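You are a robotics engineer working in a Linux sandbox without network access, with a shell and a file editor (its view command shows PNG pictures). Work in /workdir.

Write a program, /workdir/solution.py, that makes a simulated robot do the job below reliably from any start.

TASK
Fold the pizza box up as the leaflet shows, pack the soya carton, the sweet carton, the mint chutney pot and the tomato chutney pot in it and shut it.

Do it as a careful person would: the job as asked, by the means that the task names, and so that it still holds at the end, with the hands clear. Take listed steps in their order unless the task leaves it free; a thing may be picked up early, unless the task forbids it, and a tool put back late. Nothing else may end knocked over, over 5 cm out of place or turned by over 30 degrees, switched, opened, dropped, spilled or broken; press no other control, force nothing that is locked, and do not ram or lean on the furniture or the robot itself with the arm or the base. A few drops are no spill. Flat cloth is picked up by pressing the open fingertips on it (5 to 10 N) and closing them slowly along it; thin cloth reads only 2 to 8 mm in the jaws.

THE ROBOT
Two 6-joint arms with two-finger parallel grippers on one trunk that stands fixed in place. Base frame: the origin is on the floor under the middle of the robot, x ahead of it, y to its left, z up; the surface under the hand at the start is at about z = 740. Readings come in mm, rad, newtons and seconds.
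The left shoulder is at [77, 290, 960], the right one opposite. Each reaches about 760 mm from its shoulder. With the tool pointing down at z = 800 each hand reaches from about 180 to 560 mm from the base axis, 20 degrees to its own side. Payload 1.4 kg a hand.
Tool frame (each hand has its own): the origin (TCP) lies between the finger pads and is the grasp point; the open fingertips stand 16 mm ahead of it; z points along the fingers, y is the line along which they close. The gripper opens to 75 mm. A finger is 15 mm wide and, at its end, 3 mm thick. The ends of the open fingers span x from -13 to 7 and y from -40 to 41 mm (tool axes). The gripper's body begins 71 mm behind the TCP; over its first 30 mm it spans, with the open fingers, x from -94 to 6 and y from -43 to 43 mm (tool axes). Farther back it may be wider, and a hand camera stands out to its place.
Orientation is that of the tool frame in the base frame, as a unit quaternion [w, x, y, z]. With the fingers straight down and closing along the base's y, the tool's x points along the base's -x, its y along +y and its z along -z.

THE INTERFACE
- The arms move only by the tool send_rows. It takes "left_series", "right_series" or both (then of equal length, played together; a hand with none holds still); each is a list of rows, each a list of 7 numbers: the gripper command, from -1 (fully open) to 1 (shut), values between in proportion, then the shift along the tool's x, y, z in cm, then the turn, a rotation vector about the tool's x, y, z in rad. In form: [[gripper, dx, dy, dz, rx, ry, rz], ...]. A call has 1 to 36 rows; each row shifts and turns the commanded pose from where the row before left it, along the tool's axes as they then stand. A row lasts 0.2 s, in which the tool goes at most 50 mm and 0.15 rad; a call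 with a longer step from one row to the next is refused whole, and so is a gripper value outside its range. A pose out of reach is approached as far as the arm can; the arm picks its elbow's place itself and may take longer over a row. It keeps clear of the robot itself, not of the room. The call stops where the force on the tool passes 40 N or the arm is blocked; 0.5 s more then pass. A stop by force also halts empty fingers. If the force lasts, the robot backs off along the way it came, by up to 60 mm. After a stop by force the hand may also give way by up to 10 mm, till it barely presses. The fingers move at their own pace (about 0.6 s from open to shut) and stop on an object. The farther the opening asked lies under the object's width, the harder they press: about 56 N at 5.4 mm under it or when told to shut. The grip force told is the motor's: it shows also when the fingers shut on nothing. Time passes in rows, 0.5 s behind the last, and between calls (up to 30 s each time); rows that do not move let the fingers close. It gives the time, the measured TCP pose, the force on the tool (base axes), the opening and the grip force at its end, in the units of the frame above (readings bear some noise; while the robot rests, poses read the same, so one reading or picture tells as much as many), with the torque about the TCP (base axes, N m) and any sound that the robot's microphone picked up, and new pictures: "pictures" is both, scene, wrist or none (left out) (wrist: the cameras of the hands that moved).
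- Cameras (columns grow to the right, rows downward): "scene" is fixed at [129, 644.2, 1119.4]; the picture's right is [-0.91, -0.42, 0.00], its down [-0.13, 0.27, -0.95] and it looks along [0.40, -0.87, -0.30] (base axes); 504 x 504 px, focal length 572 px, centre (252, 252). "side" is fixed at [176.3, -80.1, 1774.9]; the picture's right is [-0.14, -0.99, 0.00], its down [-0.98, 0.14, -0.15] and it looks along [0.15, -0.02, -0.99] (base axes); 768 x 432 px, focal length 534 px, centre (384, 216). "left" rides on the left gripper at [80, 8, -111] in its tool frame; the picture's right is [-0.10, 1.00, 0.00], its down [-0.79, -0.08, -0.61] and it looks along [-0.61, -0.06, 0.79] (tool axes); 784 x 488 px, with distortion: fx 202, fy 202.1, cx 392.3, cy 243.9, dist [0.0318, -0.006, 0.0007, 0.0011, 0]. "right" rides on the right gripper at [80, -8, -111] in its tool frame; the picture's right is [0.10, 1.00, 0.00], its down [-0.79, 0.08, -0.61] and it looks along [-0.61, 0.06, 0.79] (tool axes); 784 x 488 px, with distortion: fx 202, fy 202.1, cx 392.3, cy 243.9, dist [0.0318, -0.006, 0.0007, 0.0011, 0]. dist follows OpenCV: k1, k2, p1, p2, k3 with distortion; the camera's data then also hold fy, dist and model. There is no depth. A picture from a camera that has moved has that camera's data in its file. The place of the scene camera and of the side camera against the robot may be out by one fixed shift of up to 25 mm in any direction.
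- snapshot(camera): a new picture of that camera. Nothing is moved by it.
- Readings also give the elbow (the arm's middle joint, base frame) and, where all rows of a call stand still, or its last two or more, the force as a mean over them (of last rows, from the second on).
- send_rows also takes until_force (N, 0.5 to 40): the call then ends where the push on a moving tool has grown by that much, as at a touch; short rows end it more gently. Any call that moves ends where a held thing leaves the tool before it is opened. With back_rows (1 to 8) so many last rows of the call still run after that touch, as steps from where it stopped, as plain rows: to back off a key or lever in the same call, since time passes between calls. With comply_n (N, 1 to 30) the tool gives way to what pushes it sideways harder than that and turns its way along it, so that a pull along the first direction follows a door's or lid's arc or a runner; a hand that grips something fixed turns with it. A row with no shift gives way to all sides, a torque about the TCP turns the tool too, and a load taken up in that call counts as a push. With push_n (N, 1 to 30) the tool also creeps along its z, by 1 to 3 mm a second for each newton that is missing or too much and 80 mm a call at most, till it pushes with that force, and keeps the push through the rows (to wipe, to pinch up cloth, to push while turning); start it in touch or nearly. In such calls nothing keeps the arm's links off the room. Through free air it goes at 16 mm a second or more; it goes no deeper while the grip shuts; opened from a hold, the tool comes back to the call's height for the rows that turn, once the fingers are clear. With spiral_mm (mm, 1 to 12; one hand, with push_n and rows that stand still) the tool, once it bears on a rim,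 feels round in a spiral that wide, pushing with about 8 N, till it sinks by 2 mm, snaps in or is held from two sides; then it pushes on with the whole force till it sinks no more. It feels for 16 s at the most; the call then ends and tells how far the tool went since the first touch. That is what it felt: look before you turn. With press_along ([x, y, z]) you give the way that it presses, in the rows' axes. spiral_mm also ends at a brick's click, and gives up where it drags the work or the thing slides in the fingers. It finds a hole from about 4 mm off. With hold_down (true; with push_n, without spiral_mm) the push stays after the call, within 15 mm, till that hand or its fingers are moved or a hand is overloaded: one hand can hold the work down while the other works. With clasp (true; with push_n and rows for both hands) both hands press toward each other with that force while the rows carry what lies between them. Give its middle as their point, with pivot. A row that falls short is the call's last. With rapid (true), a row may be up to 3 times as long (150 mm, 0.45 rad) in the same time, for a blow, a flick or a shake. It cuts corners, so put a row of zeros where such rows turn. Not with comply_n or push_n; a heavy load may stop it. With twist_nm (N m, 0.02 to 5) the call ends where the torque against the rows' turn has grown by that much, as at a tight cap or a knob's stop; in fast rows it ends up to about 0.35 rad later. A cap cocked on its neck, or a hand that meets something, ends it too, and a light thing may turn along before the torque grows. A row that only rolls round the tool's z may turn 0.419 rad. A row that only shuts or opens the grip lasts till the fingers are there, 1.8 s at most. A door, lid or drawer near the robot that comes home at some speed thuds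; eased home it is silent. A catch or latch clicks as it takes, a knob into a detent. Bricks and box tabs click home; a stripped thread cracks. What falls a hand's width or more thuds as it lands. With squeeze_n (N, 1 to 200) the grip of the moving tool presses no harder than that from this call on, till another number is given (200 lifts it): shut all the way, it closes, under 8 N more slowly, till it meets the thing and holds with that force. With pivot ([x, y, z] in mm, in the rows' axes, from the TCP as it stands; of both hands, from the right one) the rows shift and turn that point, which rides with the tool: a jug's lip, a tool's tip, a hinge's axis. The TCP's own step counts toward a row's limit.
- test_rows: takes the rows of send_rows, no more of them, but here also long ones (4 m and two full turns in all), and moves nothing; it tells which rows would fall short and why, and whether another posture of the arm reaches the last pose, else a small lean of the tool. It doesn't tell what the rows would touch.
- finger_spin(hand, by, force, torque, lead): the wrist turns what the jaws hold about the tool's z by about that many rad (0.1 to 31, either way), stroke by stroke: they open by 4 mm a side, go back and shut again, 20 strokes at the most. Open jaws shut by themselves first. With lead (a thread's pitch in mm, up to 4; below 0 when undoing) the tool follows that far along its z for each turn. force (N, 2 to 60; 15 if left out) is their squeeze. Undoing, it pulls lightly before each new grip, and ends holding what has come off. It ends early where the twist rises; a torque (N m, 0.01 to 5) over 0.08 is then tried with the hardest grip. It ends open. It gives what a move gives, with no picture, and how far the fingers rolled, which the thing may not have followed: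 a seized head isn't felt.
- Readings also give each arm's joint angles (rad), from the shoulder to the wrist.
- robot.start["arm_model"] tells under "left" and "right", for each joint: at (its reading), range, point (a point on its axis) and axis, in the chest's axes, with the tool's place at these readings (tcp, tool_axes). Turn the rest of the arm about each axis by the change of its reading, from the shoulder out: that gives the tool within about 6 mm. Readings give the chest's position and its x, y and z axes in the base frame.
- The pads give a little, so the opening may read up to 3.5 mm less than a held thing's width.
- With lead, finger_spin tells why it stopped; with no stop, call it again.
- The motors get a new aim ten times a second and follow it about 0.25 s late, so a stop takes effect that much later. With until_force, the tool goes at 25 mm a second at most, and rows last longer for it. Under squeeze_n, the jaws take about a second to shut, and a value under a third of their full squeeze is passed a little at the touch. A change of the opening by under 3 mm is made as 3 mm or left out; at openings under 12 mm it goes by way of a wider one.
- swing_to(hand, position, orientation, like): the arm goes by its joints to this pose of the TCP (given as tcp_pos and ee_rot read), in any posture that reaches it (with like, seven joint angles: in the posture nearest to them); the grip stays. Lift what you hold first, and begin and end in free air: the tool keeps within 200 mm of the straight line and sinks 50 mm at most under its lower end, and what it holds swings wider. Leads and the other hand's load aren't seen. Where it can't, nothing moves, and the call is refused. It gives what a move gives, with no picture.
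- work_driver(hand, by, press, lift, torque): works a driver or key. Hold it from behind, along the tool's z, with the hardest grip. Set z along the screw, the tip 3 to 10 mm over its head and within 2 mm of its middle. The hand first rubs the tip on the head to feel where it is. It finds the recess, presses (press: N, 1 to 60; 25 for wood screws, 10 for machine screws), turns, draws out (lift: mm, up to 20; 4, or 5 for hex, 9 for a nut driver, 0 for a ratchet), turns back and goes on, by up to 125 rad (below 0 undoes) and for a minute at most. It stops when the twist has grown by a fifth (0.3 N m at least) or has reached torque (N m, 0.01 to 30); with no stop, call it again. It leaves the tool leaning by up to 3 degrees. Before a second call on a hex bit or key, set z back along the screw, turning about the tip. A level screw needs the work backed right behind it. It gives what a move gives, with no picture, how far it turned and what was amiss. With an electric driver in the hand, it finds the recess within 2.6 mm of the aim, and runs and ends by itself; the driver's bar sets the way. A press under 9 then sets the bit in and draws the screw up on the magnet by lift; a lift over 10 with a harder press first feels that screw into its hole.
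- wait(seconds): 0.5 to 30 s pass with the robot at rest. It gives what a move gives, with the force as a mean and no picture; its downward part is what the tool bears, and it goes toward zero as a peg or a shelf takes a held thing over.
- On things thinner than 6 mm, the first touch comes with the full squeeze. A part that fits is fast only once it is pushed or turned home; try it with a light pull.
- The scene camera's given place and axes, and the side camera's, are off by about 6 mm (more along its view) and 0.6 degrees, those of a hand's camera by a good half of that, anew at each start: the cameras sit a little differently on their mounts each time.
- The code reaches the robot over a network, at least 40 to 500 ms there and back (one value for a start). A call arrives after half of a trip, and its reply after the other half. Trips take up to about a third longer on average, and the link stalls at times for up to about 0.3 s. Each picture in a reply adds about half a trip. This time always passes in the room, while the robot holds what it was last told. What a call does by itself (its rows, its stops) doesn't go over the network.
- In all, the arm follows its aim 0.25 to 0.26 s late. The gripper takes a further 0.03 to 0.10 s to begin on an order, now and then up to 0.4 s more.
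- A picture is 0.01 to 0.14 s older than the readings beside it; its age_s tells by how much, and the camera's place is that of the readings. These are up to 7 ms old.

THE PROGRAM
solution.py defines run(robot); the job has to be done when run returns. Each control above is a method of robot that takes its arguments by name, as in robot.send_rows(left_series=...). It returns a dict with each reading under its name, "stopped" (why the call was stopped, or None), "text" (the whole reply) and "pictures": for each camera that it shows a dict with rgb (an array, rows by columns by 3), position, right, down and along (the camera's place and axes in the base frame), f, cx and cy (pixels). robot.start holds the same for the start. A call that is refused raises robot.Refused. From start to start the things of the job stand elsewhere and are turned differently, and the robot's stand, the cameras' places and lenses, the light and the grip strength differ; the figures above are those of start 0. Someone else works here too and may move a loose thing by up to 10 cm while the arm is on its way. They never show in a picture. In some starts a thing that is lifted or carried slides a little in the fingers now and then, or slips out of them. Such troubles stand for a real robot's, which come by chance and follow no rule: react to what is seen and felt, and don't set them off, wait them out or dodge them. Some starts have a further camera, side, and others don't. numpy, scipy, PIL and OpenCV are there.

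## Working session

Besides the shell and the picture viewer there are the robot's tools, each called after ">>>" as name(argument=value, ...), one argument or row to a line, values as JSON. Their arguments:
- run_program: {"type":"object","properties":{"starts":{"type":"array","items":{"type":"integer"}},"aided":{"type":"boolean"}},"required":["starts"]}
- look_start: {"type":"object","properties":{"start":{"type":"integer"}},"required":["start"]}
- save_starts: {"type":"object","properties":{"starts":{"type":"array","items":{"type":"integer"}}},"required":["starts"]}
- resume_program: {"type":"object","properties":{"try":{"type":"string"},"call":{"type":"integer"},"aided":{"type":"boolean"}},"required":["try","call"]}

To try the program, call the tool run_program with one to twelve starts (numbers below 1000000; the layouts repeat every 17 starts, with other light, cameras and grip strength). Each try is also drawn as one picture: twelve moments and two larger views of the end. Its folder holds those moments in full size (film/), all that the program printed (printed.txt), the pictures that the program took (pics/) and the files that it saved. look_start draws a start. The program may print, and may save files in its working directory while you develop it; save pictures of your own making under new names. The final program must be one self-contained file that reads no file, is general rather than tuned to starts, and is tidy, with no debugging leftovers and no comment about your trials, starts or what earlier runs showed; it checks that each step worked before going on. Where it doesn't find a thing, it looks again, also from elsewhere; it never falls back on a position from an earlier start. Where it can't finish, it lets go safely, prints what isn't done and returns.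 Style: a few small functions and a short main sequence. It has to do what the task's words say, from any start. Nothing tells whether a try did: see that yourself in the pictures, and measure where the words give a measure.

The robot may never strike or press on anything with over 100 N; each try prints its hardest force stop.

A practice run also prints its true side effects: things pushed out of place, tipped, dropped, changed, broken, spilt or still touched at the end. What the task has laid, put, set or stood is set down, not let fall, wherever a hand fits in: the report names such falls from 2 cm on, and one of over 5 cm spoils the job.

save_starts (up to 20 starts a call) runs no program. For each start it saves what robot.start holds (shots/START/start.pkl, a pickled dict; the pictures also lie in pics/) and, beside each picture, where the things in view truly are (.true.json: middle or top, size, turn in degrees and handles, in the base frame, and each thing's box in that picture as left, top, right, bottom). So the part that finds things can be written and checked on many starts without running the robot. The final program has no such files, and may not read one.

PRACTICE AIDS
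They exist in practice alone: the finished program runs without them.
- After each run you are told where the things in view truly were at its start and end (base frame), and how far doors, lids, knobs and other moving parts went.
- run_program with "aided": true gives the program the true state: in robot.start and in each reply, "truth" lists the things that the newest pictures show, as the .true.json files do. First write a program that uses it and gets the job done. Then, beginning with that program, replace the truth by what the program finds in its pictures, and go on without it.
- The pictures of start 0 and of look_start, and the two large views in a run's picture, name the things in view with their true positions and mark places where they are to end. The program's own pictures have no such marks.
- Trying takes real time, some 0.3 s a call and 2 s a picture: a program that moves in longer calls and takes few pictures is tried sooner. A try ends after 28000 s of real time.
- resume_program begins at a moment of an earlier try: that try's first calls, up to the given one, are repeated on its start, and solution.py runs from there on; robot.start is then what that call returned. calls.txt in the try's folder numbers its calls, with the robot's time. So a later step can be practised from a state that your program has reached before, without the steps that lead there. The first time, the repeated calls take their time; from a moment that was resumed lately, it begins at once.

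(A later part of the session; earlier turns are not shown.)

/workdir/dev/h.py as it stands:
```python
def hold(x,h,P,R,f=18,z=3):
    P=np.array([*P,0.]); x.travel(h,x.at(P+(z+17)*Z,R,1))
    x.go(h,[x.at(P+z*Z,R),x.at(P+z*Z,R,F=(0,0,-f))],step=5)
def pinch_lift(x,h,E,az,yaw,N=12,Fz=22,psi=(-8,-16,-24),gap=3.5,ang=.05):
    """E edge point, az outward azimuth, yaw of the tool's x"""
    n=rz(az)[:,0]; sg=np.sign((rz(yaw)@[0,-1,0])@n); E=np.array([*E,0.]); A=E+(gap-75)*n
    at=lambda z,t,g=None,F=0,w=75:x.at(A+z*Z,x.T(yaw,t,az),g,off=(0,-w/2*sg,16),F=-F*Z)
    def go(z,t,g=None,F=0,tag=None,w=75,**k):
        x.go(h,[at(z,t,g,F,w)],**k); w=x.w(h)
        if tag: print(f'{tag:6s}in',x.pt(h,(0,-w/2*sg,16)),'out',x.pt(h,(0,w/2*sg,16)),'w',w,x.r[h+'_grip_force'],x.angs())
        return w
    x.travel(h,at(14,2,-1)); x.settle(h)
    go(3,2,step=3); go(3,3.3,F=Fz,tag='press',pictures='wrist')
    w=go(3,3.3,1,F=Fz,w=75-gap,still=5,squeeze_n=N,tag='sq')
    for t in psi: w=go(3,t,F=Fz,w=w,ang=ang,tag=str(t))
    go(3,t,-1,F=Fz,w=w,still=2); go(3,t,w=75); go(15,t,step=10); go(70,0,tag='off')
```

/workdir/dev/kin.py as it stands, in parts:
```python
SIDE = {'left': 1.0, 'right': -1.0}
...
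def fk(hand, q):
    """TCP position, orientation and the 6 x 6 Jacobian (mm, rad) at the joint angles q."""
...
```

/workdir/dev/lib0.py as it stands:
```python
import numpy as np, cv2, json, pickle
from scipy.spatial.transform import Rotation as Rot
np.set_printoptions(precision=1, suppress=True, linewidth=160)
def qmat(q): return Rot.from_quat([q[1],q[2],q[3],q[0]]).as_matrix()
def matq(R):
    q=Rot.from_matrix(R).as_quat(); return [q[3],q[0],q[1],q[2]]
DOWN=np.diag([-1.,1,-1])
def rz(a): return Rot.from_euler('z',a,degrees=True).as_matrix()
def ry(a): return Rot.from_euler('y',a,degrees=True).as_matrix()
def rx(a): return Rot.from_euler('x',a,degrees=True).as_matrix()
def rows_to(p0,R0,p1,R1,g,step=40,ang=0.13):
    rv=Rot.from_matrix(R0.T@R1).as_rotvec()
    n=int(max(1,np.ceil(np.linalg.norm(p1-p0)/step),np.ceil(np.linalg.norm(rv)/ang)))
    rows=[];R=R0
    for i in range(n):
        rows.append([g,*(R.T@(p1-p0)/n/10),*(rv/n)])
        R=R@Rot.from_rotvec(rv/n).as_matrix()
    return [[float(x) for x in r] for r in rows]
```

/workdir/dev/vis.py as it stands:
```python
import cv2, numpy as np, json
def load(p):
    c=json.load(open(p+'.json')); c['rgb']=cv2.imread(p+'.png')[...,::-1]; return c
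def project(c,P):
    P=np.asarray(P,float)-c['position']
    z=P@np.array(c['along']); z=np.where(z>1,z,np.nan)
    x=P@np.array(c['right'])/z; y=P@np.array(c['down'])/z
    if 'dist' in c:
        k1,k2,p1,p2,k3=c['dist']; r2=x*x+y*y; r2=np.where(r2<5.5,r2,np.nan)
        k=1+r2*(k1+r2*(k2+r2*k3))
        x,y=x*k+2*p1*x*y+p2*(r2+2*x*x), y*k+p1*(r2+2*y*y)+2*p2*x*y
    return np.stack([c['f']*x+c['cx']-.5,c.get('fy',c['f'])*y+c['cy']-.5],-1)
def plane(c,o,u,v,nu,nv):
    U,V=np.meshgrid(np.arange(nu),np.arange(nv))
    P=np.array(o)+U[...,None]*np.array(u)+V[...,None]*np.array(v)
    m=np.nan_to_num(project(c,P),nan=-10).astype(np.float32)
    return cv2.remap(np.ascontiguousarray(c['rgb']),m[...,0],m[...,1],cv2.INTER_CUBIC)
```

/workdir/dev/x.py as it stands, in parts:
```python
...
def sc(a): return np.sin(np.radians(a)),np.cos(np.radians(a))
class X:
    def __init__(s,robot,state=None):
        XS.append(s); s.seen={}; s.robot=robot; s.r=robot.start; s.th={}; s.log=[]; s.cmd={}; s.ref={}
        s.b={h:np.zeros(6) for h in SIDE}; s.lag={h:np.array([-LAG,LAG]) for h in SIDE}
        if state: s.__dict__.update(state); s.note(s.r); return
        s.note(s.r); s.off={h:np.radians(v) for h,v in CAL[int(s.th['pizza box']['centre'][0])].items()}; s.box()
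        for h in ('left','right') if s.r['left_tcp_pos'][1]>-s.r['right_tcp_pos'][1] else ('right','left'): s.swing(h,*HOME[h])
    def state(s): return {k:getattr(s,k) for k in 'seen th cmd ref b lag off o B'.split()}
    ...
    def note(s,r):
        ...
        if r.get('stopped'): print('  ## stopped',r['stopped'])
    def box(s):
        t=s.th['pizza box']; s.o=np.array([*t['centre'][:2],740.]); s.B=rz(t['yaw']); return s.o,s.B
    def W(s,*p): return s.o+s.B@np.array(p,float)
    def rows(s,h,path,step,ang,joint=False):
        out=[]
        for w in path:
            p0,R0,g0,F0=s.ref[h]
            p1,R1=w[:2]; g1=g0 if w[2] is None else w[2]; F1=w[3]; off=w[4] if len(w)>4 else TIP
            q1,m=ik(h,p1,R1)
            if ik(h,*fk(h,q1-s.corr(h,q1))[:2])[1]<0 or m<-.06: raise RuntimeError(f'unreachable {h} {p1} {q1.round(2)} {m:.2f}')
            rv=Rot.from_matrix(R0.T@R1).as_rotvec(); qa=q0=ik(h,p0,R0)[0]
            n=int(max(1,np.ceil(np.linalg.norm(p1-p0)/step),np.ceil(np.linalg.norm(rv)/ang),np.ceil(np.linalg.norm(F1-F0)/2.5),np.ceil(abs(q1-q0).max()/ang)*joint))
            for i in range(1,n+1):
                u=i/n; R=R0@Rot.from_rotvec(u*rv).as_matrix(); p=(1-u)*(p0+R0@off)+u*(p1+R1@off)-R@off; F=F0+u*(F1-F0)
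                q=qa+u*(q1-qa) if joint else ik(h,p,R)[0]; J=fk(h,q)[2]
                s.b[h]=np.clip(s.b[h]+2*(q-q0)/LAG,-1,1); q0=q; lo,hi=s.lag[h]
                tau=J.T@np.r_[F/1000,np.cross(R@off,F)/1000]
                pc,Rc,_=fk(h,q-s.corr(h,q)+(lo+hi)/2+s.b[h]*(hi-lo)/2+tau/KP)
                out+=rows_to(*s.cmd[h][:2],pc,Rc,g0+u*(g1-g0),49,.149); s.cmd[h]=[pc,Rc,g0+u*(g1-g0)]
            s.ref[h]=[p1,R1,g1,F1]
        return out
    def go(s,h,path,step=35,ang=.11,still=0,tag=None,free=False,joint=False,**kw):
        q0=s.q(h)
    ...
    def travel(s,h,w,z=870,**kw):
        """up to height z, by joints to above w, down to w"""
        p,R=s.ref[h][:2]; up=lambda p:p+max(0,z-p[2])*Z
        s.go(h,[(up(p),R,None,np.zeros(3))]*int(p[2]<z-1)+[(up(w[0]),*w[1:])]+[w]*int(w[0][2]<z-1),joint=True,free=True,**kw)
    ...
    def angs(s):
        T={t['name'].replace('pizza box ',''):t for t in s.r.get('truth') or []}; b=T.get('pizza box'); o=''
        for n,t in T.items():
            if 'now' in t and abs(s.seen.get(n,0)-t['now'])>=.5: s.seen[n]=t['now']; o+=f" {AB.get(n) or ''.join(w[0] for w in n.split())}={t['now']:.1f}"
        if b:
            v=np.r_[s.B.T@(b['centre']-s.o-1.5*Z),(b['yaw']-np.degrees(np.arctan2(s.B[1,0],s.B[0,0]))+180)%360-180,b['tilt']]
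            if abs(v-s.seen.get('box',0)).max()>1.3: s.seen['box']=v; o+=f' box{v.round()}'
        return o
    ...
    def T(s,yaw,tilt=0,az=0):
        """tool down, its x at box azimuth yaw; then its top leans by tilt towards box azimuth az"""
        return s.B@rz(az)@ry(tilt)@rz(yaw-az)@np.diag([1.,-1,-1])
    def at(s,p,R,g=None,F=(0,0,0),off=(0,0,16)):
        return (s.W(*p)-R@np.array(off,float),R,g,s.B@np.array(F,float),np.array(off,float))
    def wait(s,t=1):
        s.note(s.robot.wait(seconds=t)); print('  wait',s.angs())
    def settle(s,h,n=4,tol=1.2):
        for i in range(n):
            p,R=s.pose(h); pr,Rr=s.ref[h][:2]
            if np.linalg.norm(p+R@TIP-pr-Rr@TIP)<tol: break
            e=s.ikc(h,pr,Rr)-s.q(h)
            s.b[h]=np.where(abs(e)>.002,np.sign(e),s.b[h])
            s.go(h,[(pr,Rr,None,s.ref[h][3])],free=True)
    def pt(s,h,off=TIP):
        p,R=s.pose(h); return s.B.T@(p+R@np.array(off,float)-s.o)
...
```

```bash
cd /workdir; python3 - <<'EOF'
s=open('/workdir/dev/h.py').read()
a=s.index("    x.travel(h,at(14,2,-1))")
s=s[:a]+'''    x.travel(h,at(12,1.5,-1)); x.settle(h)
    go(3,1.5,step=3); go(-1,1.5,step=2); go(1.5,1.5,F=Fz,tag='press',pictures='wrist')
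    w=go(1.5,1.5,1,F=Fz,w=75-gap,still=5,squeeze_n=N,tag='sq')
    for t in psi: w=go(2,t,F=Fz,w=w,ang=ang,tag=str(t))
    go(2,t,-1,F=Fz*.3,w=w,still=2); go(15,t,step=10); go(70,0,tag='off')
def flapper(x,h,H,az,yaw,L):
    """H point on the hinge, az outward azimuth; returns a function that puts the outer fingertip where the flap has an angle"""
    n=rz(az)[:,0]; sg=np.sign((rz(yaw)@[0,-1,0])@n); H=np.array([*H,1.5]); off=(0,37.5*sg,16); R=x.T(yaw,3,az)
    P=lambda u,z,F=(0,0,0):x.at(H+u*n+z*Z,R,-1,off=off,F=F)
    def A(a,f=1.):
        s,c=sc(a); r=L-np.interp(a,(0,25,90),(0,0,12)); F=f*(-s*n+c*Z)
        if a<90: return P(L*c+1.5*s,max(1.,L*s-np.interp(a,(0,25,90),(6,12,12))),F)
        return P(r*c+1.5*s,r*s-1.5*c,F)
    return P,A,off
'''
s=s.replace("N=12,Fz=22,psi=(-8,-16,-24)","N=11,Fz=26,psi=(-10,-32)")
open('/workdir/dev/h.py','w').write(s)
EOF
cat > dev/e2.py <<'EOF'
def run(robot):
    x=X(robot); h='right'
    pinch_lift(x,'right',(136.5,20),0,90)
    x.box()
    pinch_lift(x,'right',(-136.5,20),180,90)
    x.box()
    hold(x,'left',(0,-110),x.T(-60,35,-90),f=22)
    P,A,off=flapper(x,h,(86.5,-10),0,90,50)
    x.travel(h,P(58,15)); x.go(h,[P(57,2.5),A(15)],step=4,tag='under')
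    for a in (30,45,60,75,90,105,120): x.go(h,[A(a)],step=6,tag=str(a))
    x.go(h,[A(90),P(40,35)],step=8,tag='rel')
    x.go(h,[A(a) for a in (90,105,120)],step=8,tag='120'); x.wait(10)
    x.go(h,[A(90),P(40,35)],step=8,tag='rel')
    x.go(h,[A(a) for a in (90,105,120,135,150,165)],step=8,tag='165')
    x.go(h,[A(a) for a in (140,120,90)]+[P(40,35)],step=8,tag='rel')
    x.go(h,[A(a) for a in (90,105,120,135,150,165,180)]+[A(180,6)],step=8,tag='180')
    x.go(h,[A(a) for a in (160,140,120,90)]+[P(30,35)],step=8,tag='rel')
    P,A,off=flapper(x,h,(-86.5,-10),180,90,50)
    x.travel(h,P(58,15)); x.go(h,[P(57,2.5),A(15)],step=4,tag='under')
    x.go(h,[A(a) for a in (30,45,60,75,90,105,120,135,150,165,180)]+[A(180,6)],step=8,tag='180')
    x.go(h,[A(a) for a in (160,140,120,90)]+[P(30,35)],step=8,tag='rel')
    x.go(h,[P(30,100)],pictures='both',tag='up')
    pickle.dump(x.state(),open('state.pkl','wb'))
EOF
./mk e2
```

```text
(no output)
```

>>> run_program(
  starts=[3],
  aided=true,
)

```text
start 3: the program ran to its end; ended at 121 s after 51 calls; force stops 0; side effects: snack box front is still touched; picture: runs/022_start3/film.png
truly, at the start (base frame, mm): pizza box middle [412.0, -172.0, 741.0], turned -166.0 degrees; soya carton middle [458.0, 156.0, 764.0], turned -88.0 degrees; pizza box inside top [413.0, -173.0, 743.0], turned -166.0 degrees; sweet carton middle [537.0, 159.0, 760.0], turned -88.0 degrees; mint chutney pot middle [305.0, 152.0, 763.0], turned -88.0 degrees; tomato chutney pot middle [380.0, 154.0, 763.0], turned -88.0 degrees; pizza box right front ear middle [276.0, -84.0, 741.0], turned to -0.0 degrees (shut 90.0, open 0.0); pizza box front wall middle [385.0, -58.0, 741.0], turned to -0.0 degrees (shut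 90.0, open 0.0); pizza box wall top middle [378.0, -30.0, 741.0], turned to -0.0 degrees (shut 90.0, open 0.0); pizza box inner wall middle [372.0, -3.0, 741.0], turned to 0.0 degrees (shut 90.0, open 0.0); pizza box right side middle [304.0, -198.0, 741.0], turned to 0.0 degrees (shut 90.0, open 0.0); pizza box left front ear middle [493.0, -31.0, 741.0], turned to -0.0 degrees (shut 90.0, open 0.0); pizza box left side middle [521.0, -145.0, 741.0], turned to 0.0 degrees (shut 90.0, open 0.0); pizza box right back ear middle [331.0, -311.0, 741.0], turned to 0.0 degrees (shut 90.0, open 0.0); pizza box back wall middle [440.0, -285.0, 741.0], turned to -0.0 degrees (shut 90.0, open 0.0); snack board middle [420.0, 155.0, 744.0], turned -88.0 degrees
truly, at the end (base frame, mm): pizza box middle [408.0, -173.0, 741.0], turned -166.0 degrees; soya carton middle [458.0, 156.0, 764.0], turned -88.0 degrees; pizza box inside top [408.0, -175.0, 743.0], turned -166.0 degrees; sweet carton middle [537.0, 159.0, 760.0], turned -88.0 degrees; mint chutney pot middle [305.0, 152.0, 763.0], turned -88.0 degrees; tomato chutney pot middle [380.0, 154.0, 763.0], turned -88.0 degrees; pizza box front wall middle [380.0, -60.0, 741.0], turned to -0.0 degrees (shut 90.0, open 0.0); pizza box wall top middle [373.0, -32.0, 741.0], turned to 0.6 degrees (shut 90.0, open 0.0); pizza box inner wall middle [366.0, -5.0, 742.0], turned to -0.0 degrees (shut 90.0, open 0.0); pizza box right front ear middle [271.0, -86.0, 744.0], turned to 0.0 degrees (shut 90.0, open 0.0); pizza box left front ear middle [488.0, -32.0, 742.0], turned to 0.1 degrees (shut 90.0, open 0.0); pizza box left side middle [516.0, -146.0, 742.0], turned to 1.4 degrees (shut 90.0, open 0.0); pizza box right side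 middle [300.0, -200.0, 744.0], turned to 5.9 degrees (shut 90.0, open 0.0); pizza box left back ear middle [544.0, -259.0, 742.0], turned to 0.0 degrees (shut 90.0, open 0.0); pizza box back wall middle [436.0, -286.0, 742.0], turned to 0.1 degrees (shut 90.0, open 0.0); snack board middle [420.0, 155.0, 744.0], turned -88.0 degrees
truly, parts that move: pizza box right front ear turns from 90 (shut) to 0 (open) degrees: -0 at the start, -0 to -0 on the way, 0 at the end; pizza box front wall turns from 90 (shut) to 0 (open) degrees: -0 at the start, -0.1 to -0 on the way, -0 at the end; pizza box wall top turns from 90 (shut) to 0 (open) degrees: -0 at the start, -0 to 0.6 on the way, 0.6 at the end; pizza box inner wall turns from 90 (shut) to 0 (open) degrees: 0 at the start, 0 to 0 on the way, -0 at the end; pizza box right side turns from 90 (shut) to 0 (open) degrees: 0 at the start, 0 to 16.3 on the way, 5.9 at the end; pizza box left front ear turns from 90 (shut) to 0 (open) degrees: -0 at the start, -0 to 0.1 on the way, 0.1 at the end; pizza box left side turns from 90 (shut) to 0 (open) degrees: 0 at the start, 0 to 1.4 on the way, 1.4 at the end; pizza box right back ear turns from 90 (shut) to 0 (open) degrees: 0 at the start, 0 to 0 on the way, 0 at the end
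```

```bash
cd /workdir; ./pr
```

```text
runs/022_start3
press in [69.7 20.3 -0.6] out [144.7  20.6  -0.8] w 75.0 0.0 
sq    in [70.7 20.  -1.3] out [140.3  20.3  -1.5] w 69.6 13.8 
-10   in [65.  18.5  1.3] out [132.7  19.1  13.4] w 68.8 9.4  rs=16.3
-32   in [62.6 17.5  3.1] out [96.9 18.2 22. ] w 39.2 0.1  rs=5.9
off   in [62.4 21.6 71.6] out [137.1  21.   71. ] w 74.7 0.0 
press in [-65.8  18.9   0.1] out [-140.6   18.9   -1.4] w 74.8 0.0 
sq    in [-65.8  19.1   0.5] out [-139.8   19.1   -0.9] w 74.0 10.9 
-10   in [-67.1  21.3   0.8] out [-88.3  21.7   2.8] w 21.3 0.2 
-32   in [-59.2  20.5  -1.6] out [-59.2  20.5  -1.6] w 0.0 0.0 
off   in [-65.2  22.4  70.9] out [-140.2   22.4   71.3] w 75.0 0.0  box[5. 1. 0. 0. 0.]
under r [135.6  -7.5   3.9] F [ 0.2  0.8 -2.8] w75  box[0. 0. 0. 0. 0.]
30    r [126.5  -9.6  16.4] F [-0.4 -0.1 -0.4] w75 
45    r [116.7  -9.9  27. ] F [-0.2 -0.1 -0.2] w75 
60    r [106.8  -9.8  33.7] F [-0.5  0.1 -1.3] w75 
75    r [95.6 -9.  34.9] F [-0.3  0.7 -3.4] w75 
90    r [82.9 -9.5 35.8] F [-0.3  0.7 -3.1] w75 
105   r [79.3 -7.4 37.6] F [ 0.4  0.6 -1.4] w75 
120   r [75.2 -7.5 38.4] F [1.  0.  1.8] w74 
rel   r [121.2 -10.8  40.9] F [-0.2 -0.7  3.2] w75 
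120   r [76.2 -8.1 39.2] F [ 1.2 -0.3  3.1] w74 
  wait 
rel   r [120.8 -11.1  41.3] F [-0.1 -0.7  3.8] w75 
165   r [ 64.9 -10.6  35.2] F [ 2.4 -2.7 12. ] w74  wt=0.5
rel   r [120.7 -11.4  41.4] F [-0.3 -0.8  4.3] w75 
180   r [ 61.7 -16.1  27.4] F [ 2.2 -4.  17.2] w74 
rel   r [112.2 -11.1  40.8] F [-0.2 -0.7  3.2] w75 
  ## the left forearm leant on something, up to 8 N : 
under r [-140.1   -5.8   10.7] F [-0.7  0.5  0.3] w75  ls=1.4
180   r [-63.4  15.8   3. ] F [-3.5  5.1 -2. ] w75 
rel   r [-97.4   7.2  14.4] F [-0.2  3.8 -3.9] w75 
up    r [-126.    -6.9  118.4] F [-0.5 -0.2  3.5] w75 
```

```bash
cd /workdir; cat > tmp/a.py <<'EOF'
import sys; sys.path.insert(0,'/workdir/dev')
from fit0 import *
best=[]
for n in range(17):
    s=pickle.load(open(f'shots/{n}/start.pkl','rb')); c=s['pictures']['scene']
    for h in SIDE:
        p=np.array(s[h+'_tcp_pos']);R=qmat(s[h+'_ee_rot']); v=p-c['position']; d=np.linalg.norm(v); u=project(c,[p+R@[0,0,16],p+R@[-44,0,-200],p+R@[90,0,-111]])
        if np.isfinite(u).all() and (u>0).all() and (u<504).all(): best.append((n,h,round(d),(R.T@v/d).round(2)))
for b in best: print(b)
ims=[]
for n,h in ((0,'left'),):
    s=pickle.load(open(f'shots/{n}/start.pkl','rb')); c=s['pictures']['scene']; p=np.array(s[h+'_tcp_pos']);R=qmat(s[h+'_ee_rot'])
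    im=plane(c,p+R@[-130,37.5,-220],R[:,0]/2.5,R[:,2]/2.5,650,620).copy(); im=np.uint8(255*(im/255.)**.6)
    for x in range(-120,130,20): cv2.line(im,(int((x+130)*2.5),0),(int((x+130)*2.5),620),(255,255,0) if x==0 else (0,120,255),1)
    for z in range(-220,30,20): cv2.line(im,(0,int((z+220)*2.5)),(650,int((z+220)*2.5)),(255,255,0) if z==0 else (0,120,255),1)
    ims.append(im)
cv2.imwrite('tmp/a.png',np.hstack(ims)[...,::-1])
EOF
python3 tmp/a.py
```

```text
(0, 'right', 859, array([-0.3, -0.9,  0.2]))
(1, 'left', 570, array([-0.7, -0.7,  0.2]))
(1, 'right', 805, array([-0.4, -0.9,  0.1]))
(2, 'left', 824, array([-0.3, -0.9,  0.2]))
(2, 'right', 1220, array([-0.2, -1. ,  0.1]))
(3, 'right', 1037, array([-0.1, -1. ,  0.1]))
(4, 'left', 694, array([ 0. , -1. ,  0.3]))
(4, 'right', 945, array([ 0. , -1. ,  0.2]))
(6, 'left', 894, array([-0.5, -0.9,  0.2]))
(6, 'right', 1175, array([-0.4, -0.9,  0.1]))
(7, 'left', 876, array([-0.7, -0.7,  0.3]))
(7, 'right', 1434, array([-0.4, -0.9,  0.2]))
(8, 'left', 616, array([-0.7, -0.7,  0.1]))
(8, 'right', 903, array([-0.4, -0.9,  0.1]))
(9, 'right', 1067, array([ 0.4, -0.9,  0.3]))
(11, 'right', 1061, array([ 0.2, -1. ,  0.1]))
(12, 'right', 985, array([ 0.1, -1. ,  0.1]))
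(13, 'left', 644, array([-0.4, -0.9,  0.1]))
(13, 'right', 846, array([-0.2, -1. ,  0.1]))
(14, 'left', 640, array([-0.7, -0.7,  0.3]))
(14, 'right', 845, array([-0.4, -0.9,  0.2]))
(15, 'left', 1292, array([-0.5, -0.8,  0.3]))
(15, 'right', 1554, array([-0.4, -0.9,  0.2]))
(16, 'left', 439, array([-0.6, -0.7,  0.4]))
(16, 'right', 916, array([-0.4, -0.9,  0.3]))
```

View /workdir/tmp/a.png

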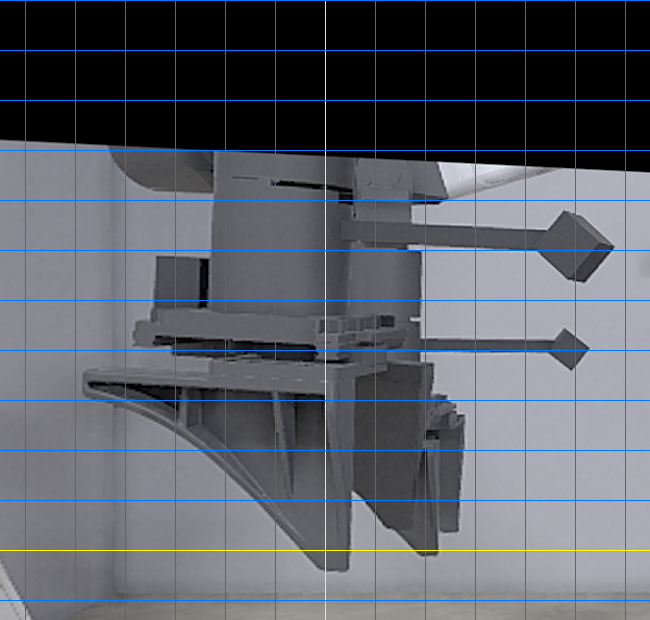

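```bash
cd /workdir; cat > dev/coll.py <<'EOF'
from scipy.spatial import cKDTree
def hand_cloud(h,w):
    P=[]
    for H in np.arange(0,81,5.):
        x0=-5-H if H<=53 else max(-99,-58-(H-53)*2.3); t=3+min(H,62)*.31
        for x in np.linspace(x0,7,int((7-x0)/6)+2):
            tt=3+(t-3)*np.clip((x-x0)/25+H/100,0,1)
            for s in(1,-1): P+=[(x,s*w/2,16-H),(x,s*(w/2+tt),16-H)]
    for x in np.linspace(-94,6,13):
        for y in np.linspace(-45,45,12): P+=[(x,y,-71),(x,y,-101)]
    for z in np.arange(-100,-215,-8):
        for a in np.arange(0,6.28,.3): r=30 if z>-140 else 40; P.append((-44+r*np.cos(a),r*np.sin(a),z))
    for x in np.arange(-10,80,6): P.append((x,8*SIDE[h],-122))
    for d in np.random.default_rng(0).normal(size=(40,3)): P.append([88,8*SIDE[h],-118]+15*d/np.linalg.norm(d))
    return np.array(P)
CLOUD={}
def cloud(h,p,R,g):
    w=round(37.5*(1-g)/15)*15
    if (h,w) not in CLOUD: CLOUD[h,w]=hand_cloud(h,w)
    return p+CLOUD[h,w]@R.T
EOF
python3 - <<'EOF'
s=open('/workdir/dev/x.py').read()
s=s.replace("                out+=rows_to(","""                o='left' if h=='right' else 'right'
                if o in s.ref and np.linalg.norm(p-s.ref[o][0])<330:
                    d=cKDTree(cloud(o,*s.ref[o][:3])).query(cloud(h,*fk(h,q)[:2],g0+u*(g1-g0)),distance_upper_bound=60)[0].min()
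                    if d<8: raise RuntimeError(f'hands {d:.0f} {h} {s.B.T@(p+R@off-s.o)}')
                    s.near=min(s.near,d)
                out+=rows_to(""")
s=s.replace("XS.append(s); s.seen={}","XS.append(s); s.near=99; s.seen={}")
s=s.replace("        return o\n","        if s.near<25: o+=f' near{s.near:.0f}'\n        s.near=99; return o\n")
s=s.replace("    def box(s):\n","    def box(s,look=False):\n        if look:\n            for cam in ('right','side','scene'):\n                s.note(s.robot.snapshot(camera=cam))\n                if any(t['name']=='pizza box' for t in s.r['truth']): break\n            print('  box',s.angs()); s.seen['box']=0\n")
open('/workdir/dev/x.py','w').write(s)
s=open('/workdir/dev/h.py').read()
a=s.index("    x.travel(h,at(12,1.5,-1))"); b=s.index("def flapper")
s=s[:a]+'''    x.travel(h,at(10,1.8,-1),z=x.ref[h][0][2] if np.linalg.norm(x.ref[h][0]-at(10,0)[0])<60 else 870); x.settle(h)
    go(3,1.8,step=3); go(-1,1.8,step=2); go(2,1.8,F=8)
    w=go(2,1.8,1-(75-gap-5)/37.5,F=8,w=75-gap-3,still=1,squeeze_n=N,tag='close')
    go(1.5,1.5,F=Fz,w=w)
    w=go(1.5,1.5,1,F=Fz,w=w,still=3,tag='sq')
    for t in psi:
        w0=w; w=go(2,t,F=Fz,w=w,ang=ang,tag=str(t))
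        if w<w0-9: break
    go(2,t,-1,F=Fz*.3,w=w,still=2); go(15,t,step=10); go(25,0,tag='off')
    return w>w0-9
def drag(x,h,xy,yaw,at=(0,40)):
    P=np.array([*at,0.]); R=x.T(0); x.travel(h,x.at(P+15*Z,R,-1))
    x.go(h,[x.at(P-1*Z,R),x.at(P+2*Z,R,F=-12*Z)],step=4)
    x.o=np.array([*xy,740.]); x.B=rz(yaw); R=x.T(0)
    x.go(h,[x.at(P+2*Z,R,F=-12*Z)],step=10,ang=.04,still=1,tag='drag')
    x.go(h,[x.at(P+3*Z,R),x.at(P+100*Z,R)],step=20)
    x.box(True)
'''+s[b:]
open('/workdir/dev/h.py','w').write(s)
EOF
sed -i 's#dev/kin.py dev/x.py#dev/kin.py dev/coll.py dev/x.py#' mk
cat > dev/e2.py <<'EOF'
def run(robot):
    x=X(robot); h='right'
    drag(x,h,(400,-190),180)
    for sd in (1,-1):
        for i in range(3):
            ok=pinch_lift(x,'right',(136.5*sd,20),90-90*sd,90,psi=(-10,-22,-34))
            x.box(True)
            if ok: break
    x.go(h,[x.at((-100,20,90),x.T(90))])
    hold(x,'left',(0,-165),x.T(0,28,-90),f=26)
    P,A,off=flapper(x,h,(86.5,-10),0,90,50)
    x.travel(h,P(58,15)); x.go(h,[P(56,3.5),A(15,0),A(15)],step=4,tag='under',pictures='wrist')
    for a in (30,45,60,75,90,105,120): x.go(h,[A(a)],step=6,tag=str(a))
    x.go(h,[A(90),P(40,35)],step=8,tag='rel')
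    x.go(h,[A(a) for a in (90,105,120)],step=8,tag='120'); x.wait(10)
    x.go(h,[A(90),P(40,35)],step=8,tag='rel')
    x.go(h,[A(a) for a in (90,105,120,135,150,165)],step=8,tag='165')
    x.go(h,[A(a) for a in (140,120,90)]+[P(40,35)],step=8,tag='rel')
    x.go(h,[A(a) for a in (90,105,120,135,150,165,180)]+[A(180,3)],step=8,tag='180')
    x.go(h,[A(a) for a in (160,140,120,90)]+[P(30,35)],step=8,tag='rel')
    P,A,off=flapper(x,h,(-86.5,-10),180,90,50)
    x.travel(h,P(58,15)); x.go(h,[P(56,3.5),A(15,0),A(15)],step=4,tag='under',pictures='wrist')
    x.go(h,[A(a) for a in (30,45,60,75,90,105,120,135,150,165,180)]+[A(180,3)],step=8,tag='180')
    x.go(h,[A(a) for a in (160,140,120,90)]+[P(30,35)],step=8,tag='rel')
    x.go(h,[P(30,100)],pictures='both',tag='up')
    pickle.dump(x.state(),open('state.pkl','wb'))
EOF
python3 - <<'EOF'
s=open('/workdir/dev/h.py').read()
s=s.replace("F=f*(-s*n+c*Z)","F=f*(1.5*(-s*n+c*Z)-n*np.interp(a,(15,45,70),(3.5,1.5,0)))")
open('/workdir/dev/h.py','w').write(s)
EOF
./mk e2
```

```text
(no output)
```

>>> run_program(
  starts=[3],
  aided=true,
)

```text
start 3: the program ran to its end; ended at 245 s after 129 calls; force stops 0; side effects: snack box inner is still touched; picture: runs/023_start3/film.png
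truly, at the start (base frame, mm): pizza box middle [412.0, -172.0, 741.0], turned -166.0 degrees; soya carton middle [458.0, 156.0, 764.0], turned -88.0 degrees; pizza box inside top [413.0, -173.0, 743.0], turned -166.0 degrees; sweet carton middle [537.0, 159.0, 760.0], turned -88.0 degrees; mint chutney pot middle [305.0, 152.0, 763.0], turned -88.0 degrees; tomato chutney pot middle [380.0, 154.0, 763.0], turned -88.0 degrees; pizza box right front ear middle [276.0, -84.0, 741.0], turned to -0.0 degrees (shut 90.0, open 0.0); pizza box front wall middle [385.0, -58.0, 741.0], turned to -0.0 degrees (shut 90.0, open 0.0); pizza box wall top middle [378.0, -30.0, 741.0], turned to -0.0 degrees (shut 90.0, open 0.0); pizza box inner wall middle [372.0, -3.0, 741.0], turned to 0.0 degrees (shut 90.0, open 0.0); pizza box right side middle [304.0, -198.0, 741.0], turned to 0.0 degrees (shut 90.0, open 0.0); pizza box left front ear middle [493.0, -31.0, 741.0], turned to -0.0 degrees (shut 90.0, open 0.0); pizza box left side middle [521.0, -145.0, 741.0], turned to 0.0 degrees (shut 90.0, open 0.0); pizza box right back ear middle [331.0, -311.0, 741.0], turned to 0.0 degrees (shut 90.0, open 0.0); pizza box back wall middle [440.0, -285.0, 741.0], turned to -0.0 degrees (shut 90.0, open 0.0); snack board middle [420.0, 155.0, 744.0], turned -88.0 degrees
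truly, at the end (base frame, mm): pizza box middle [388.0, -179.0, 742.0], turned -163.0 degrees; soya carton middle [458.0, 156.0, 764.0], turned -88.0 degrees; pizza box inside top [389.0, -181.0, 743.0], turned -163.0 degrees; sweet carton middle [537.0, 159.0, 760.0], turned -88.0 degrees; mint chutney pot middle [305.0, 152.0, 763.0], turned -88.0 degrees; tomato chutney pot middle [380.0, 154.0, 763.0], turned -88.0 degrees; pizza box inner wall middle [339.0, -13.0, 741.0], turned to 0.3 degrees (shut 90.0, open 0.0); pizza box wall top middle [347.0, -40.0, 741.0], turned to -0.2 degrees (shut 90.0, open 0.0); pizza box front wall middle [355.0, -67.0, 742.0], turned to -0.0 degrees (shut 90.0, open 0.0); pizza box right front ear middle [257.0, -96.0, 761.0], turned to -0.0 degrees (shut 90.0, open 0.0); pizza box left side middle [495.0, -148.0, 742.0], turned to 0.0 degrees (shut 90.0, open 0.0); pizza box left front ear middle [462.0, -35.0, 742.0], turned to 0.1 degrees (shut 90.0, open 0.0); pizza box left back ear middle [528.0, -259.0, 742.0], turned to 0.2 degrees (shut 90.0, open 0.0); snack board middle [420.0, 155.0, 744.0], turned -88.0 degrees; pizza box back wall middle [421.0, -291.0, 742.0], turned to 0.0 degrees (shut 90.0, open 0.0); pizza box right side middle [290.0, -209.0, 761.0], turned to 51.0 degrees (shut 90.0, open 0.0)
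truly, parts that move: pizza box right front ear turns from 90 (shut) to 0 (open) degrees: -0 at the start, -0 to -0 on the way, -0 at the end; pizza box front wall turns from 90 (shut) to 0 (open) degrees: -0 at the start, -1.6 to 0.2 on the way, -0 at the end; pizza box wall top turns from 90 (shut) to 0 (open) degrees: -0 at the start, -0.3 to 0.6 on the way, -0.2 at the end; pizza box inner wall turns from 90 (shut) to 0 (open) degrees: 0 at the start, 0 to 1 on the way, 0.3 at the end; pizza box right side turns from 90 (shut) to 0 (open) degrees: 0 at the start, 0 to 90.9 on the way, 51 at the end; pizza box left front ear turns from 90 (shut) to 0 (open) degrees: -0 at the start, -0 to 0.1 on the way, 0.1 at the end; pizza box left side turns from 90 (shut) to 0 (open) degrees: 0 at the start, -0.1 to 1.1 on the way, 0 at the end; pizza box right back ear turns from 90 (shut) to 0 (open) degrees: 0 at the start, 0 to 0 on the way, 0 at the end
```

```bash
cd /workdir; ./pr
```

```text
runs/023_start3
drag  r [-22.6  22.2   4.2] F [-1.9 -2.4 11. ] w74  box[-12. -18.  -0.  14.   0.]
  box 
close in [67.1 20.5  1.9] out [135.2  19.9   0.6] w 68.1 6.3  rs=0.9
sq    in [74.  21.6 -2.6] out [141.8  21.   -1.5] w 67.8 14.0  rs=1.6
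-10   in [67.8 20.1  1.4] out [133.6  19.8  13.7] w 66.9 9.5  rs=16.6
-22   in [65.7 19.3  2.6] out [125.7  19.1  27. ] w 64.8 8.3  rs=32.9
-34   in [68.6 18.7  2.6] out [110.5  18.8  30.6] w 50.4 0.0  rs=19.3
off   in [60.4 19.2 26.7] out [135.   19.   26.1] w 74.6 0.0 
  box 
close in [69.  19.2  2.1] out [135.5  19.2   1.2] w 66.5 0.0 
sq    in [76.6 20.3 -1.9] out [138.7  20.4  -1. ] w 62.1 12.7 
-10   in [69.8 18.1  1.8] out [129.   18.5  13.4] w 60.3 11.7  rs=35.2
-22   in [68.2 17.5  2.7] out [121.3  18.   24.6] w 57.4 7.2  rs=51.1
-34   in [76.4 16.5  3.3] out [112.8  16.9  29.6] w 44.9 5.7  rs=58.4 box[-4. -1. -0.  0.  0.]
off   in [63.7 19.7 26. ] out [138.3  19.5  25.6] w 74.6 0.0  rs=29.5
  box 
close in [69.9 20.5  2.2] out [136.6  20.7   1. ] w 66.7 0.0 
sq    in [77.4 21.3 -2.2] out [134.8  21.5  -2. ] w 57.4 13.4 
-10   in [70.4 18.9  2. ] out [123.7  19.2  12.1] w 54.3 6.8  rs=47.0
-22   in [70.3 18.3  2.4] out [115.6  18.6  21.1] w 49.0 8.0  rs=63.4
-34   in [70.4 18.1  2.7] out [102.2  18.3  23.9] w 38.3 0.0  rs=86.9
off   in [62.4 19.5 26.8] out [137.4  19.7  26.6] w 75.0 0.0  rs=44.4
  box 
close in [-72.6  18.    2.6] out [-139.4   17.8    2.6] w 66.8 0.0 
sq    in [-80.7  16.3   0.4] out [-120.2   16.3   -0. ] w 39.5 5.9 
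-10   in [-77.   16.9  -0.4] out [-91.5  16.9   2.4] w 14.8 0.0 
off   in [-65.5  20.6  25.6] out [-140.2   20.3   26. ] w 74.7 0.0  box[14.  1.  0.  1.  0.]
  box 
close in [-72.3  19.5   2.4] out [-139.    19.8    1.8] w 66.7 1.1  ls=0.7 box[ 2.  0. -0.  0.  0.]
sq    in [-77.7  18.4   0.7] out [-123.7   19.1    0.2] w 46.0 7.2  ls=-0.0
-10   in [-74.9  19.2   0.9] out [-98.9  19.4   5.1] w 24.3 0.0 
off   in [-62.3  21.6  22.6] out [-137.3   21.9   21.7] w 75.0 0.0  rs=43.9 box[10.  0.  0.  1.  0.]
  box 
close in [-71.5  19.3   2.5] out [-139.4   19.2    1.9] w 67.9 1.9  ls=1.1 box[ 2. -1. -1.  0.  0.]
sq    in [-70.4  18.7   0.9] out [-137.9   18.6    0.4] w 67.5 13.1 
-10   in [-69.9  18.5   1.1] out [-108.5   18.8    6.8] w 39.0 0.0  ls=0.0
off   in [-61.   22.6  22.8] out [-135.6   22.7   22.4] w 74.6 0.0  box[ 4. -0.  1.  0.  0.]
  box 
under r [113.5 -11.3   4.3] F [ 1.3  1.2 -4.3] w75  rs=45.2
30    r [108.6 -12.3  17. ] F [ 0.4  0.2 -1.1] w75  rs=54.4 bw=-0.7
45    r [108.6 -10.4  26.2] F [ 0.6  0.4 -1.6] w75  iw=0.6 rs=57.7 fw=-0.6 box[0. 0. 2. 0. 0.]
60    r [106.8  -9.2  34.1] F [ 0.7  0.2 -0.2] w75  wt=0.6 rs=61.3 bw=-1.2
75    r [105.5  -8.2  34. ] F [ 1.8  0.9 -3.6] w75  rs=63.6 bw=-0.1
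90    r [99.7 -8.4 35.9] F [ 2.7  0.5 -2.5] w75  wt=-0.3 rs=71.0 fw=0.0
105   r [94.3 -7.5 34.6] F [ 2.9  0.6 -1.9] w75  rs=77.5
120   r [89.5 -6.3 30.9] F [ 3.4  0.8 -2.1] w75  rs=83.1 box[ 0.  0. -1.  0.  0.]
rel   r [123.2 -10.7  37.7] F [-0.4 -0.2  0.2] w75  wt=0.3 rs=45.0 fw=-1.1
120   r [91.5 -6.  30.9] F [ 3.3  0.8 -1.8] w75  wt=-0.2 rs=81.0 fw=0.0
  wait 
rel   r [123.3  -9.6  38.1] F [-0.3 -0.   0.4] w75  rs=45.0 fw=-1.0
165   r [84.1 -4.6  8.2] F [ 3.5  0.9 -1.2] w75  rs=90.3 fw=0.0
rel   r [123.   -9.7  38.1] F [-0.2  0.   0.1] w75  wt=0.5 rs=48.7 fw=-1.5
180   r [84.  -5.   7.5] F [ 2.7 -0.7  7.2] w75  wt=-0.3 rs=90.9 fw=0.0
rel   r [113.8  -9.2  38.2] F [-0.2  0.   0.3] w75  wt=0.5 rs=52.4 fw=-1.6
under r [-115.1   -5.3    4. ] F [-1.8 -0.  -0.9] w75  wt=-0.2 fw=-0.1 rs=51.0
180   r [-43.9  -9.2   2.4] F [ 0.4 -0.3  3.9] w74 
rel   r [-113.7   -9.4   33.6] F [ 0.   0.  -1.4] w75 
up    r [-116.2   -9.   100.2] F [-0.3  0.  -1.2] w75 
```

```bash
cd /workdir; python3 - <<'EOF'
s=open('/workdir/dev/x.py').read()
s=s.replace("def at(s,p,R,g=None,F=(0,0,0),off=(0,0,16)):","def at(s,p,R,g=None,F=(0,0,0),off=(0,0,16),fp=None):").replace("s.B@np.array(F,float),np.array(off,float))","s.B@np.array(F,float),np.array(off if fp is None else fp,float))")
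open('/workdir/dev/x.py','w').write(s)
EOF
cat > dev/h.py <<'EOF'
G=lambda w:float(np.clip(1-w/37.5,-1,1))
def hold(x,h,P,R,f=18,z=3):
    P=np.array([*P,0.]); x.travel(h,x.at(P+(z+12)*Z,R,1))
    x.go(h,[x.at(P+(z-4)*Z,R),x.at(P+z*Z,R,F=(0,0,-f))],step=5)
class Crease:
    def __init__(c,x,h,H,az,yaw,L,quiet=False):
        c.x,c.h,c.az,c.yaw,c.L=x,h,az,yaw,L; c.n=rz(az)[:,0]; c.sg=np.sign((rz(yaw)@[0,-1,0])@c.n); c.H=np.array([*H,0.]); c.quiet=quiet
    def off(c,f,w): return (0,f*w/2*c.sg,16)
    def tip(c,f):
        p=c.x.pt(c.h,c.off(f,c.x.w(c.h)))-c.H; return np.array([p@c.n,p[2]])
    def at(c,f,uz,t,w,g=None,F=0,fp=None,Fu=0):
        return c.x.at(c.H+uz[0]*c.n+uz[1]*Z,c.x.T(c.yaw,t,c.az),g,Fu*c.n-F*Z,c.off(f,w),None if fp is None else c.off(fp,w))
    def go(c,*a,tag=None,**k):
        c.x.go(c.h,a,**k); w=c.x.w(c.h)
        if tag and not c.quiet: print(f'{tag:6s}in',c.tip(-1),'out',c.tip(1),'w',w,c.x.r[c.h+'_grip_force'],c.x.angs())
        return w
    def reach(c,w):
        x=c.x; x.travel(c.h,w,z=0 if np.linalg.norm(x.ref[c.h][0]-w[0])<70 else 870); x.settle(c.h)
    def leave(c,t,Fz):
        A=c.tip(-1); A[1]=3; w=c.x.w(c.h)
        c.go(c.at(-1,A,t,75,-1,4),still=1,ang=.05,step=12); c.go(c.at(-1,A+[0,12],t,75),c.at(-1,A+[0,20],0,75),tag='off',step=12)
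    def lift(c,gap=4,Fz=26,N=11,psi=22):
        c.reach(c.at(1,(c.L+gap,8),4,75,-1)); c.go(c.at(1,(c.L+gap,-4),4,75),step=2.5); O=c.tip(1)
        c.go(c.at(1,O,1.8,75,F=14,fp=0)); w=75-gap-3
        w=c.go(c.at(1,O,1.8,w,G(w-1),F=14,fp=0),still=1,squeeze_n=8,tag='close'); O[0]=c.tip(1)[0]
        w=c.go(c.at(1,O,1.8,w,F=Fz,fp=0),tag='load'); A=c.tip(-1); A[1]=2.5
        w0=w=c.go(c.at(-1,A,0,w,G(w-4),F=Fz),c.at(-1,A,-5,w,1,F=Fz),ang=.03,squeeze_n=N,tag='5')
        w=c.go(c.at(-1,A,-psi,w-2,F=Fz),ang=.05,tag=str(psi))
        c.leave(-psi,Fz); return w>w0-8
    def fold(c,a,psi,w1,back=None,Fz=26,N=11):
        A=np.array([-a,3.]); c.reach(c.at(-1,A+[0,8],0,75,-1)); c.go(c.at(-1,A-[0,4],0,75),step=3); A[0]=c.tip(-1)[0]
        c.go(c.at(-1,A,0,75,F=Fz),tag='load'); A[0]=c.tip(-1)[0]
        for t,w in zip(psi,w1): c.go(c.at(-1,A,-t,w,G(w),F=Fz),ang=.04,step=3,squeeze_n=N,tag=f'{t}/{w}')
        if back is not None: t=back; c.go(c.at(-1,A,-t,w,F=Fz,fp=.3),ang=.04,tag='back')
        c.go(c.at(-1,A,-psi[-1],w+15,G(w+15),F=Fz*.6),c.at(-1,A,-20,75,-1,F=8),step=5,ang=.06)
        c.go(c.at(-1,A+[0,10],-20,75),c.at(-1,A+[0,15],0,75),step=12,tag='off')
EOF
cat > dev/e2.py <<'EOF'
def run(robot):
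    x=X(robot); h='right'
    for sd in (-1,1):
        c=Crease(x,h,(86.5*sd,20),90-90*sd,90,50)
        for i in range(3):
            ok=c.lift(); x.box(True)
            if ok: break
        c.fold(21,(3,20,30,36,38),(68,62,50,35,18)); x.box(True)
        c.fold(49,(10,25,33,35),(66,56,42,32),back=15,N=14); x.box(True)
        x.go(h,[c.at(-1,(-49,75),0,75)])
    pickle.dump(x.state(),open('state.pkl','wb'))
EOF
./mk e2
```

```text
(no output)
```

>>> run_program(
  starts=[3],
  aided=true,
)

```text
start 3: the program ran to its end; ended at 108 s after 69 calls; force stops 0; side effects: none; picture: runs/024_start3/film.png
truly, at the start (base frame, mm): pizza box middle [412.0, -172.0, 741.0], turned -166.0 degrees; soya carton middle [458.0, 156.0, 764.0], turned -88.0 degrees; pizza box inside top [413.0, -173.0, 743.0], turned -166.0 degrees; sweet carton middle [537.0, 159.0, 760.0], turned -88.0 degrees; mint chutney pot middle [305.0, 152.0, 763.0], turned -88.0 degrees; tomato chutney pot middle [380.0, 154.0, 763.0], turned -88.0 degrees; pizza box right front ear middle [276.0, -84.0, 741.0], turned to -0.0 degrees (shut 90.0, open 0.0); pizza box front wall middle [385.0, -58.0, 741.0], turned to -0.0 degrees (shut 90.0, open 0.0); pizza box wall top middle [378.0, -30.0, 741.0], turned to -0.0 degrees (shut 90.0, open 0.0); pizza box inner wall middle [372.0, -3.0, 741.0], turned to 0.0 degrees (shut 90.0, open 0.0); pizza box right side middle [304.0, -198.0, 741.0], turned to 0.0 degrees (shut 90.0, open 0.0); pizza box left front ear middle [493.0, -31.0, 741.0], turned to -0.0 degrees (shut 90.0, open 0.0); pizza box left side middle [521.0, -145.0, 741.0], turned to 0.0 degrees (shut 90.0, open 0.0); pizza box right back ear middle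 [331.0, -311.0, 741.0], turned to 0.0 degrees (shut 90.0, open 0.0); pizza box back wall middle [440.0, -285.0, 741.0], turned to -0.0 degrees (shut 90.0, open 0.0); snack board middle [420.0, 155.0, 744.0], turned -88.0 degrees
truly, at the end (base frame, mm): pizza box middle [349.0, -194.0, 741.0], turned -161.0 degrees; soya carton middle [458.0, 156.0, 764.0], turned -88.0 degrees; pizza box inside top [349.0, -196.0, 743.0], turned -161.0 degrees; sweet carton middle [537.0, 159.0, 760.0], turned -88.0 degrees; mint chutney pot middle [305.0, 152.0, 763.0], turned -88.0 degrees; tomato chutney pot middle [380.0, 154.0, 763.0], turned -88.0 degrees; pizza box right side middle [243.0, -232.0, 742.0], turned to 0.0 degrees (shut 90.0, open 0.0); pizza box right back ear middle [282.0, -341.0, 742.0], turned to 0.0 degrees (shut 90.0, open 0.0); pizza box right front ear middle [204.0, -121.0, 742.0], turned to 0.1 degrees (shut 90.0, open 0.0); pizza box back wall middle [388.0, -304.0, 741.0], turned to -0.0 degrees (shut 90.0, open 0.0); pizza box front wall middle [310.0, -84.0, 742.0], turned to 0.1 degrees (shut 90.0, open 0.0); pizza box wall top middle [300.0, -58.0, 742.0], turned to -0.0 degrees (shut 90.0, open 0.0); pizza box left side middle [451.0, -158.0, 753.0], turned to 28.3 degrees (shut 90.0, open 0.0); pizza box inner wall middle [291.0, -31.0, 742.0], turned to -0.0 degrees (shut 90.0, open 0.0); pizza box right lid wing middle [330.0, -447.0, 742.0], turned to 0.0 degrees (shut 90.0, open 0.0); pizza box left back ear middle [490.0, -268.0, 754.0], turned to 0.4 degrees (shut 90.0, open 0.0)
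truly, parts that move: pizza box right front ear turns from 90 (shut) to 0 (open) degrees: -0 at the start, -0 to 0.1 on the way, 0.1 at the end; pizza box front wall turns from 90 (shut) to 0 (open) degrees: -0 at the start, -0 to 0.2 on the way, 0.1 at the end; pizza box wall top turns from 90 (shut) to 0 (open) degrees: -0 at the start, -0 to -0 on the way, -0 at the end; pizza box inner wall turns from 90 (shut) to 0 (open) degrees: 0 at the start, 0 to 0 on the way, -0 at the end; pizza box right side turns from 90 (shut) to 0 (open) degrees: 0 at the start, 0 to 0 on the way, 0 at the end; pizza box left front ear turns from 90 (shut) to 0 (open) degrees: -0 at the start, -0 to 0.1 on the way, 0.1 at the end; pizza box left side turns from 90 (shut) to 0 (open) degrees: 0 at the start, -0.1 to 56.3 on the way, 28.3 at the end; pizza box right back ear turns from 90 (shut) to 0 (open) degrees: 0 at the start, 0 to 0.1 on the way, 0 at the end
```

```bash
cd /workdir; ./pr
```

```text
runs/024_start3
close in [-14.   3.] out [54.3  0.3] w 68.3 0.1 
load  in [-17.6   0.4] out [50.6 -2.8] w 68.2 0.2 
5     in [-11.1   0.5] out [22.6  2.3] w 33.8 0.0 
22    in [-18.3  -1.4] out [-18.3  -1.4] w 0.0 34.3 
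off   in [-18.2  23.2] out [56.8 23.8] w 75.0 0.1 
  box 
close in [-19.4   1.2] out [53.8 -2.1] w 73.2 6.4 
load  in [-22.9  -0.6] out [50.2 -4. ] w 73.2 6.1  ls=1.0
5     in [-22.9  -0.1] out [49.3  6.1] w 72.4 11.0  ls=11.8
22    in [-26.5  -0.8] out [26.1 18.3] w 55.9 0.0  ls=5.5
off   in [-27.7  23.5] out [47.3 23.3] w 75.0 0.1 
  box 
close in [-19.4   1.3] out [53.8 -1.7] w 73.3 7.9 
load  in [-22.6  -0.1] out [50.7 -3.6] w 73.3 7.8 
5     in [-22.5   0.1] out [50.   6.3] w 72.7 13.3  ls=13.4
22    in [-25.2  -0.7] out [38.3 23.6] w 68.0 6.8  ls=36.2
off   in [-26.6  23.8] out [48.4 23. ] w 75.0 0.1  ls=14.8
  box 
load  in [-21.7  -0.1] out [53.2 -0.7] w 74.9 0.0  ls=11.6
3/68  in [-22.4  -0. ] out [49.6  4.3] w 72.2 12.5  ls=17.2
20/62 in [-27.   -0.7] out [37.1 21.4] w 67.8 8.7  ls=41.9
30/50 in [-19.2  -0.8] out [25.2 26. ] w 51.9 4.9  ls=46.9 box[ 9.  1. -0.  1.  0.]
36/35 in [-16.8  -0.5] out [19.4 27.6] w 45.8 14.7  ls=48.6 box[15.  1. -0.  1.  0.]
38/18 in [-19.6  -3.9] out [15.2 25.6] w 45.6 14.5  ls=51.7
off   in [-26.6  17. ] out [48.4 15.9] w 75.0 0.1  ls=24.8 box[18.  2.  0.  2.  0.]
  box 
load  in [-50.9   1.2] out [24.1  0.7] w 75.0 0.2  ls=24.2 box[30.  3. -1.  2.  0.]
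10/66 in [-54.    0.7] out [14.7 12.7] w 69.8 11.6  ls=36.2
25/56 in [-51.5   0.4] out [ 1.  24.5] w 57.8 3.8  ls=55.6 box[32.  2. -1.  2.  0.]
33/42 in [-45.8   0.4] out [-8.3 25.4] w 45.1 12.6  ls=54.1 box[43.  3. -1.  3.  0.]
35/32 in [-46.3   0.3] out [-10.   26.9] w 45.0 12.6  ls=56.3
back  in [-45.5  -1.4] out [-2.6 11.8] w 44.9 11.8  ls=37.1
off   in [-52.8  19. ] out [21.8 18.7] w 74.6 0.0  ls=28.3 box[47.  3. -1.  3.  0.]
  box 
  ## right hand out of reach, approached as far as the arm can : row 1 (row 1: the arm would meet the robot's body; short by 5.0 mm and 0.0 rad)
ution.py", line 213, in reach
    x=c.x; x.travel(c.h,w,z=0 if np.linalg.norm(x.ref[c.h][0]-w[0])<70 else 870); x.settle(c.h)
                                                                                  ~~~~~~~~^^^^^
  File "solution.py", line 183, in settle
    s.go(h,[(pr,Rr,None,s.ref[h][3])],free=True)
    ~~~~^^^^^^^^^^^^^^^^^^^^^^^^^^^^^^^^^^^^^^^^
  File "solution.py", line 146, in go
    s.note(s.robot.send_rows(**{h+'_series':rows[i:i+36]},**k))
    ~~~~~~^^^^^^^^^^^^^^^^^^^^^^^^^^^^^^^^^^^^^^^^^^^^^^^^^^^^^
  File "solution.py", line 107, in note
    if 'out of reach' in k: raise RuntimeError('short')
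                            ^^^^^^^^^^^^^^^^^^^^^^^^^^^
RuntimeError: short
```

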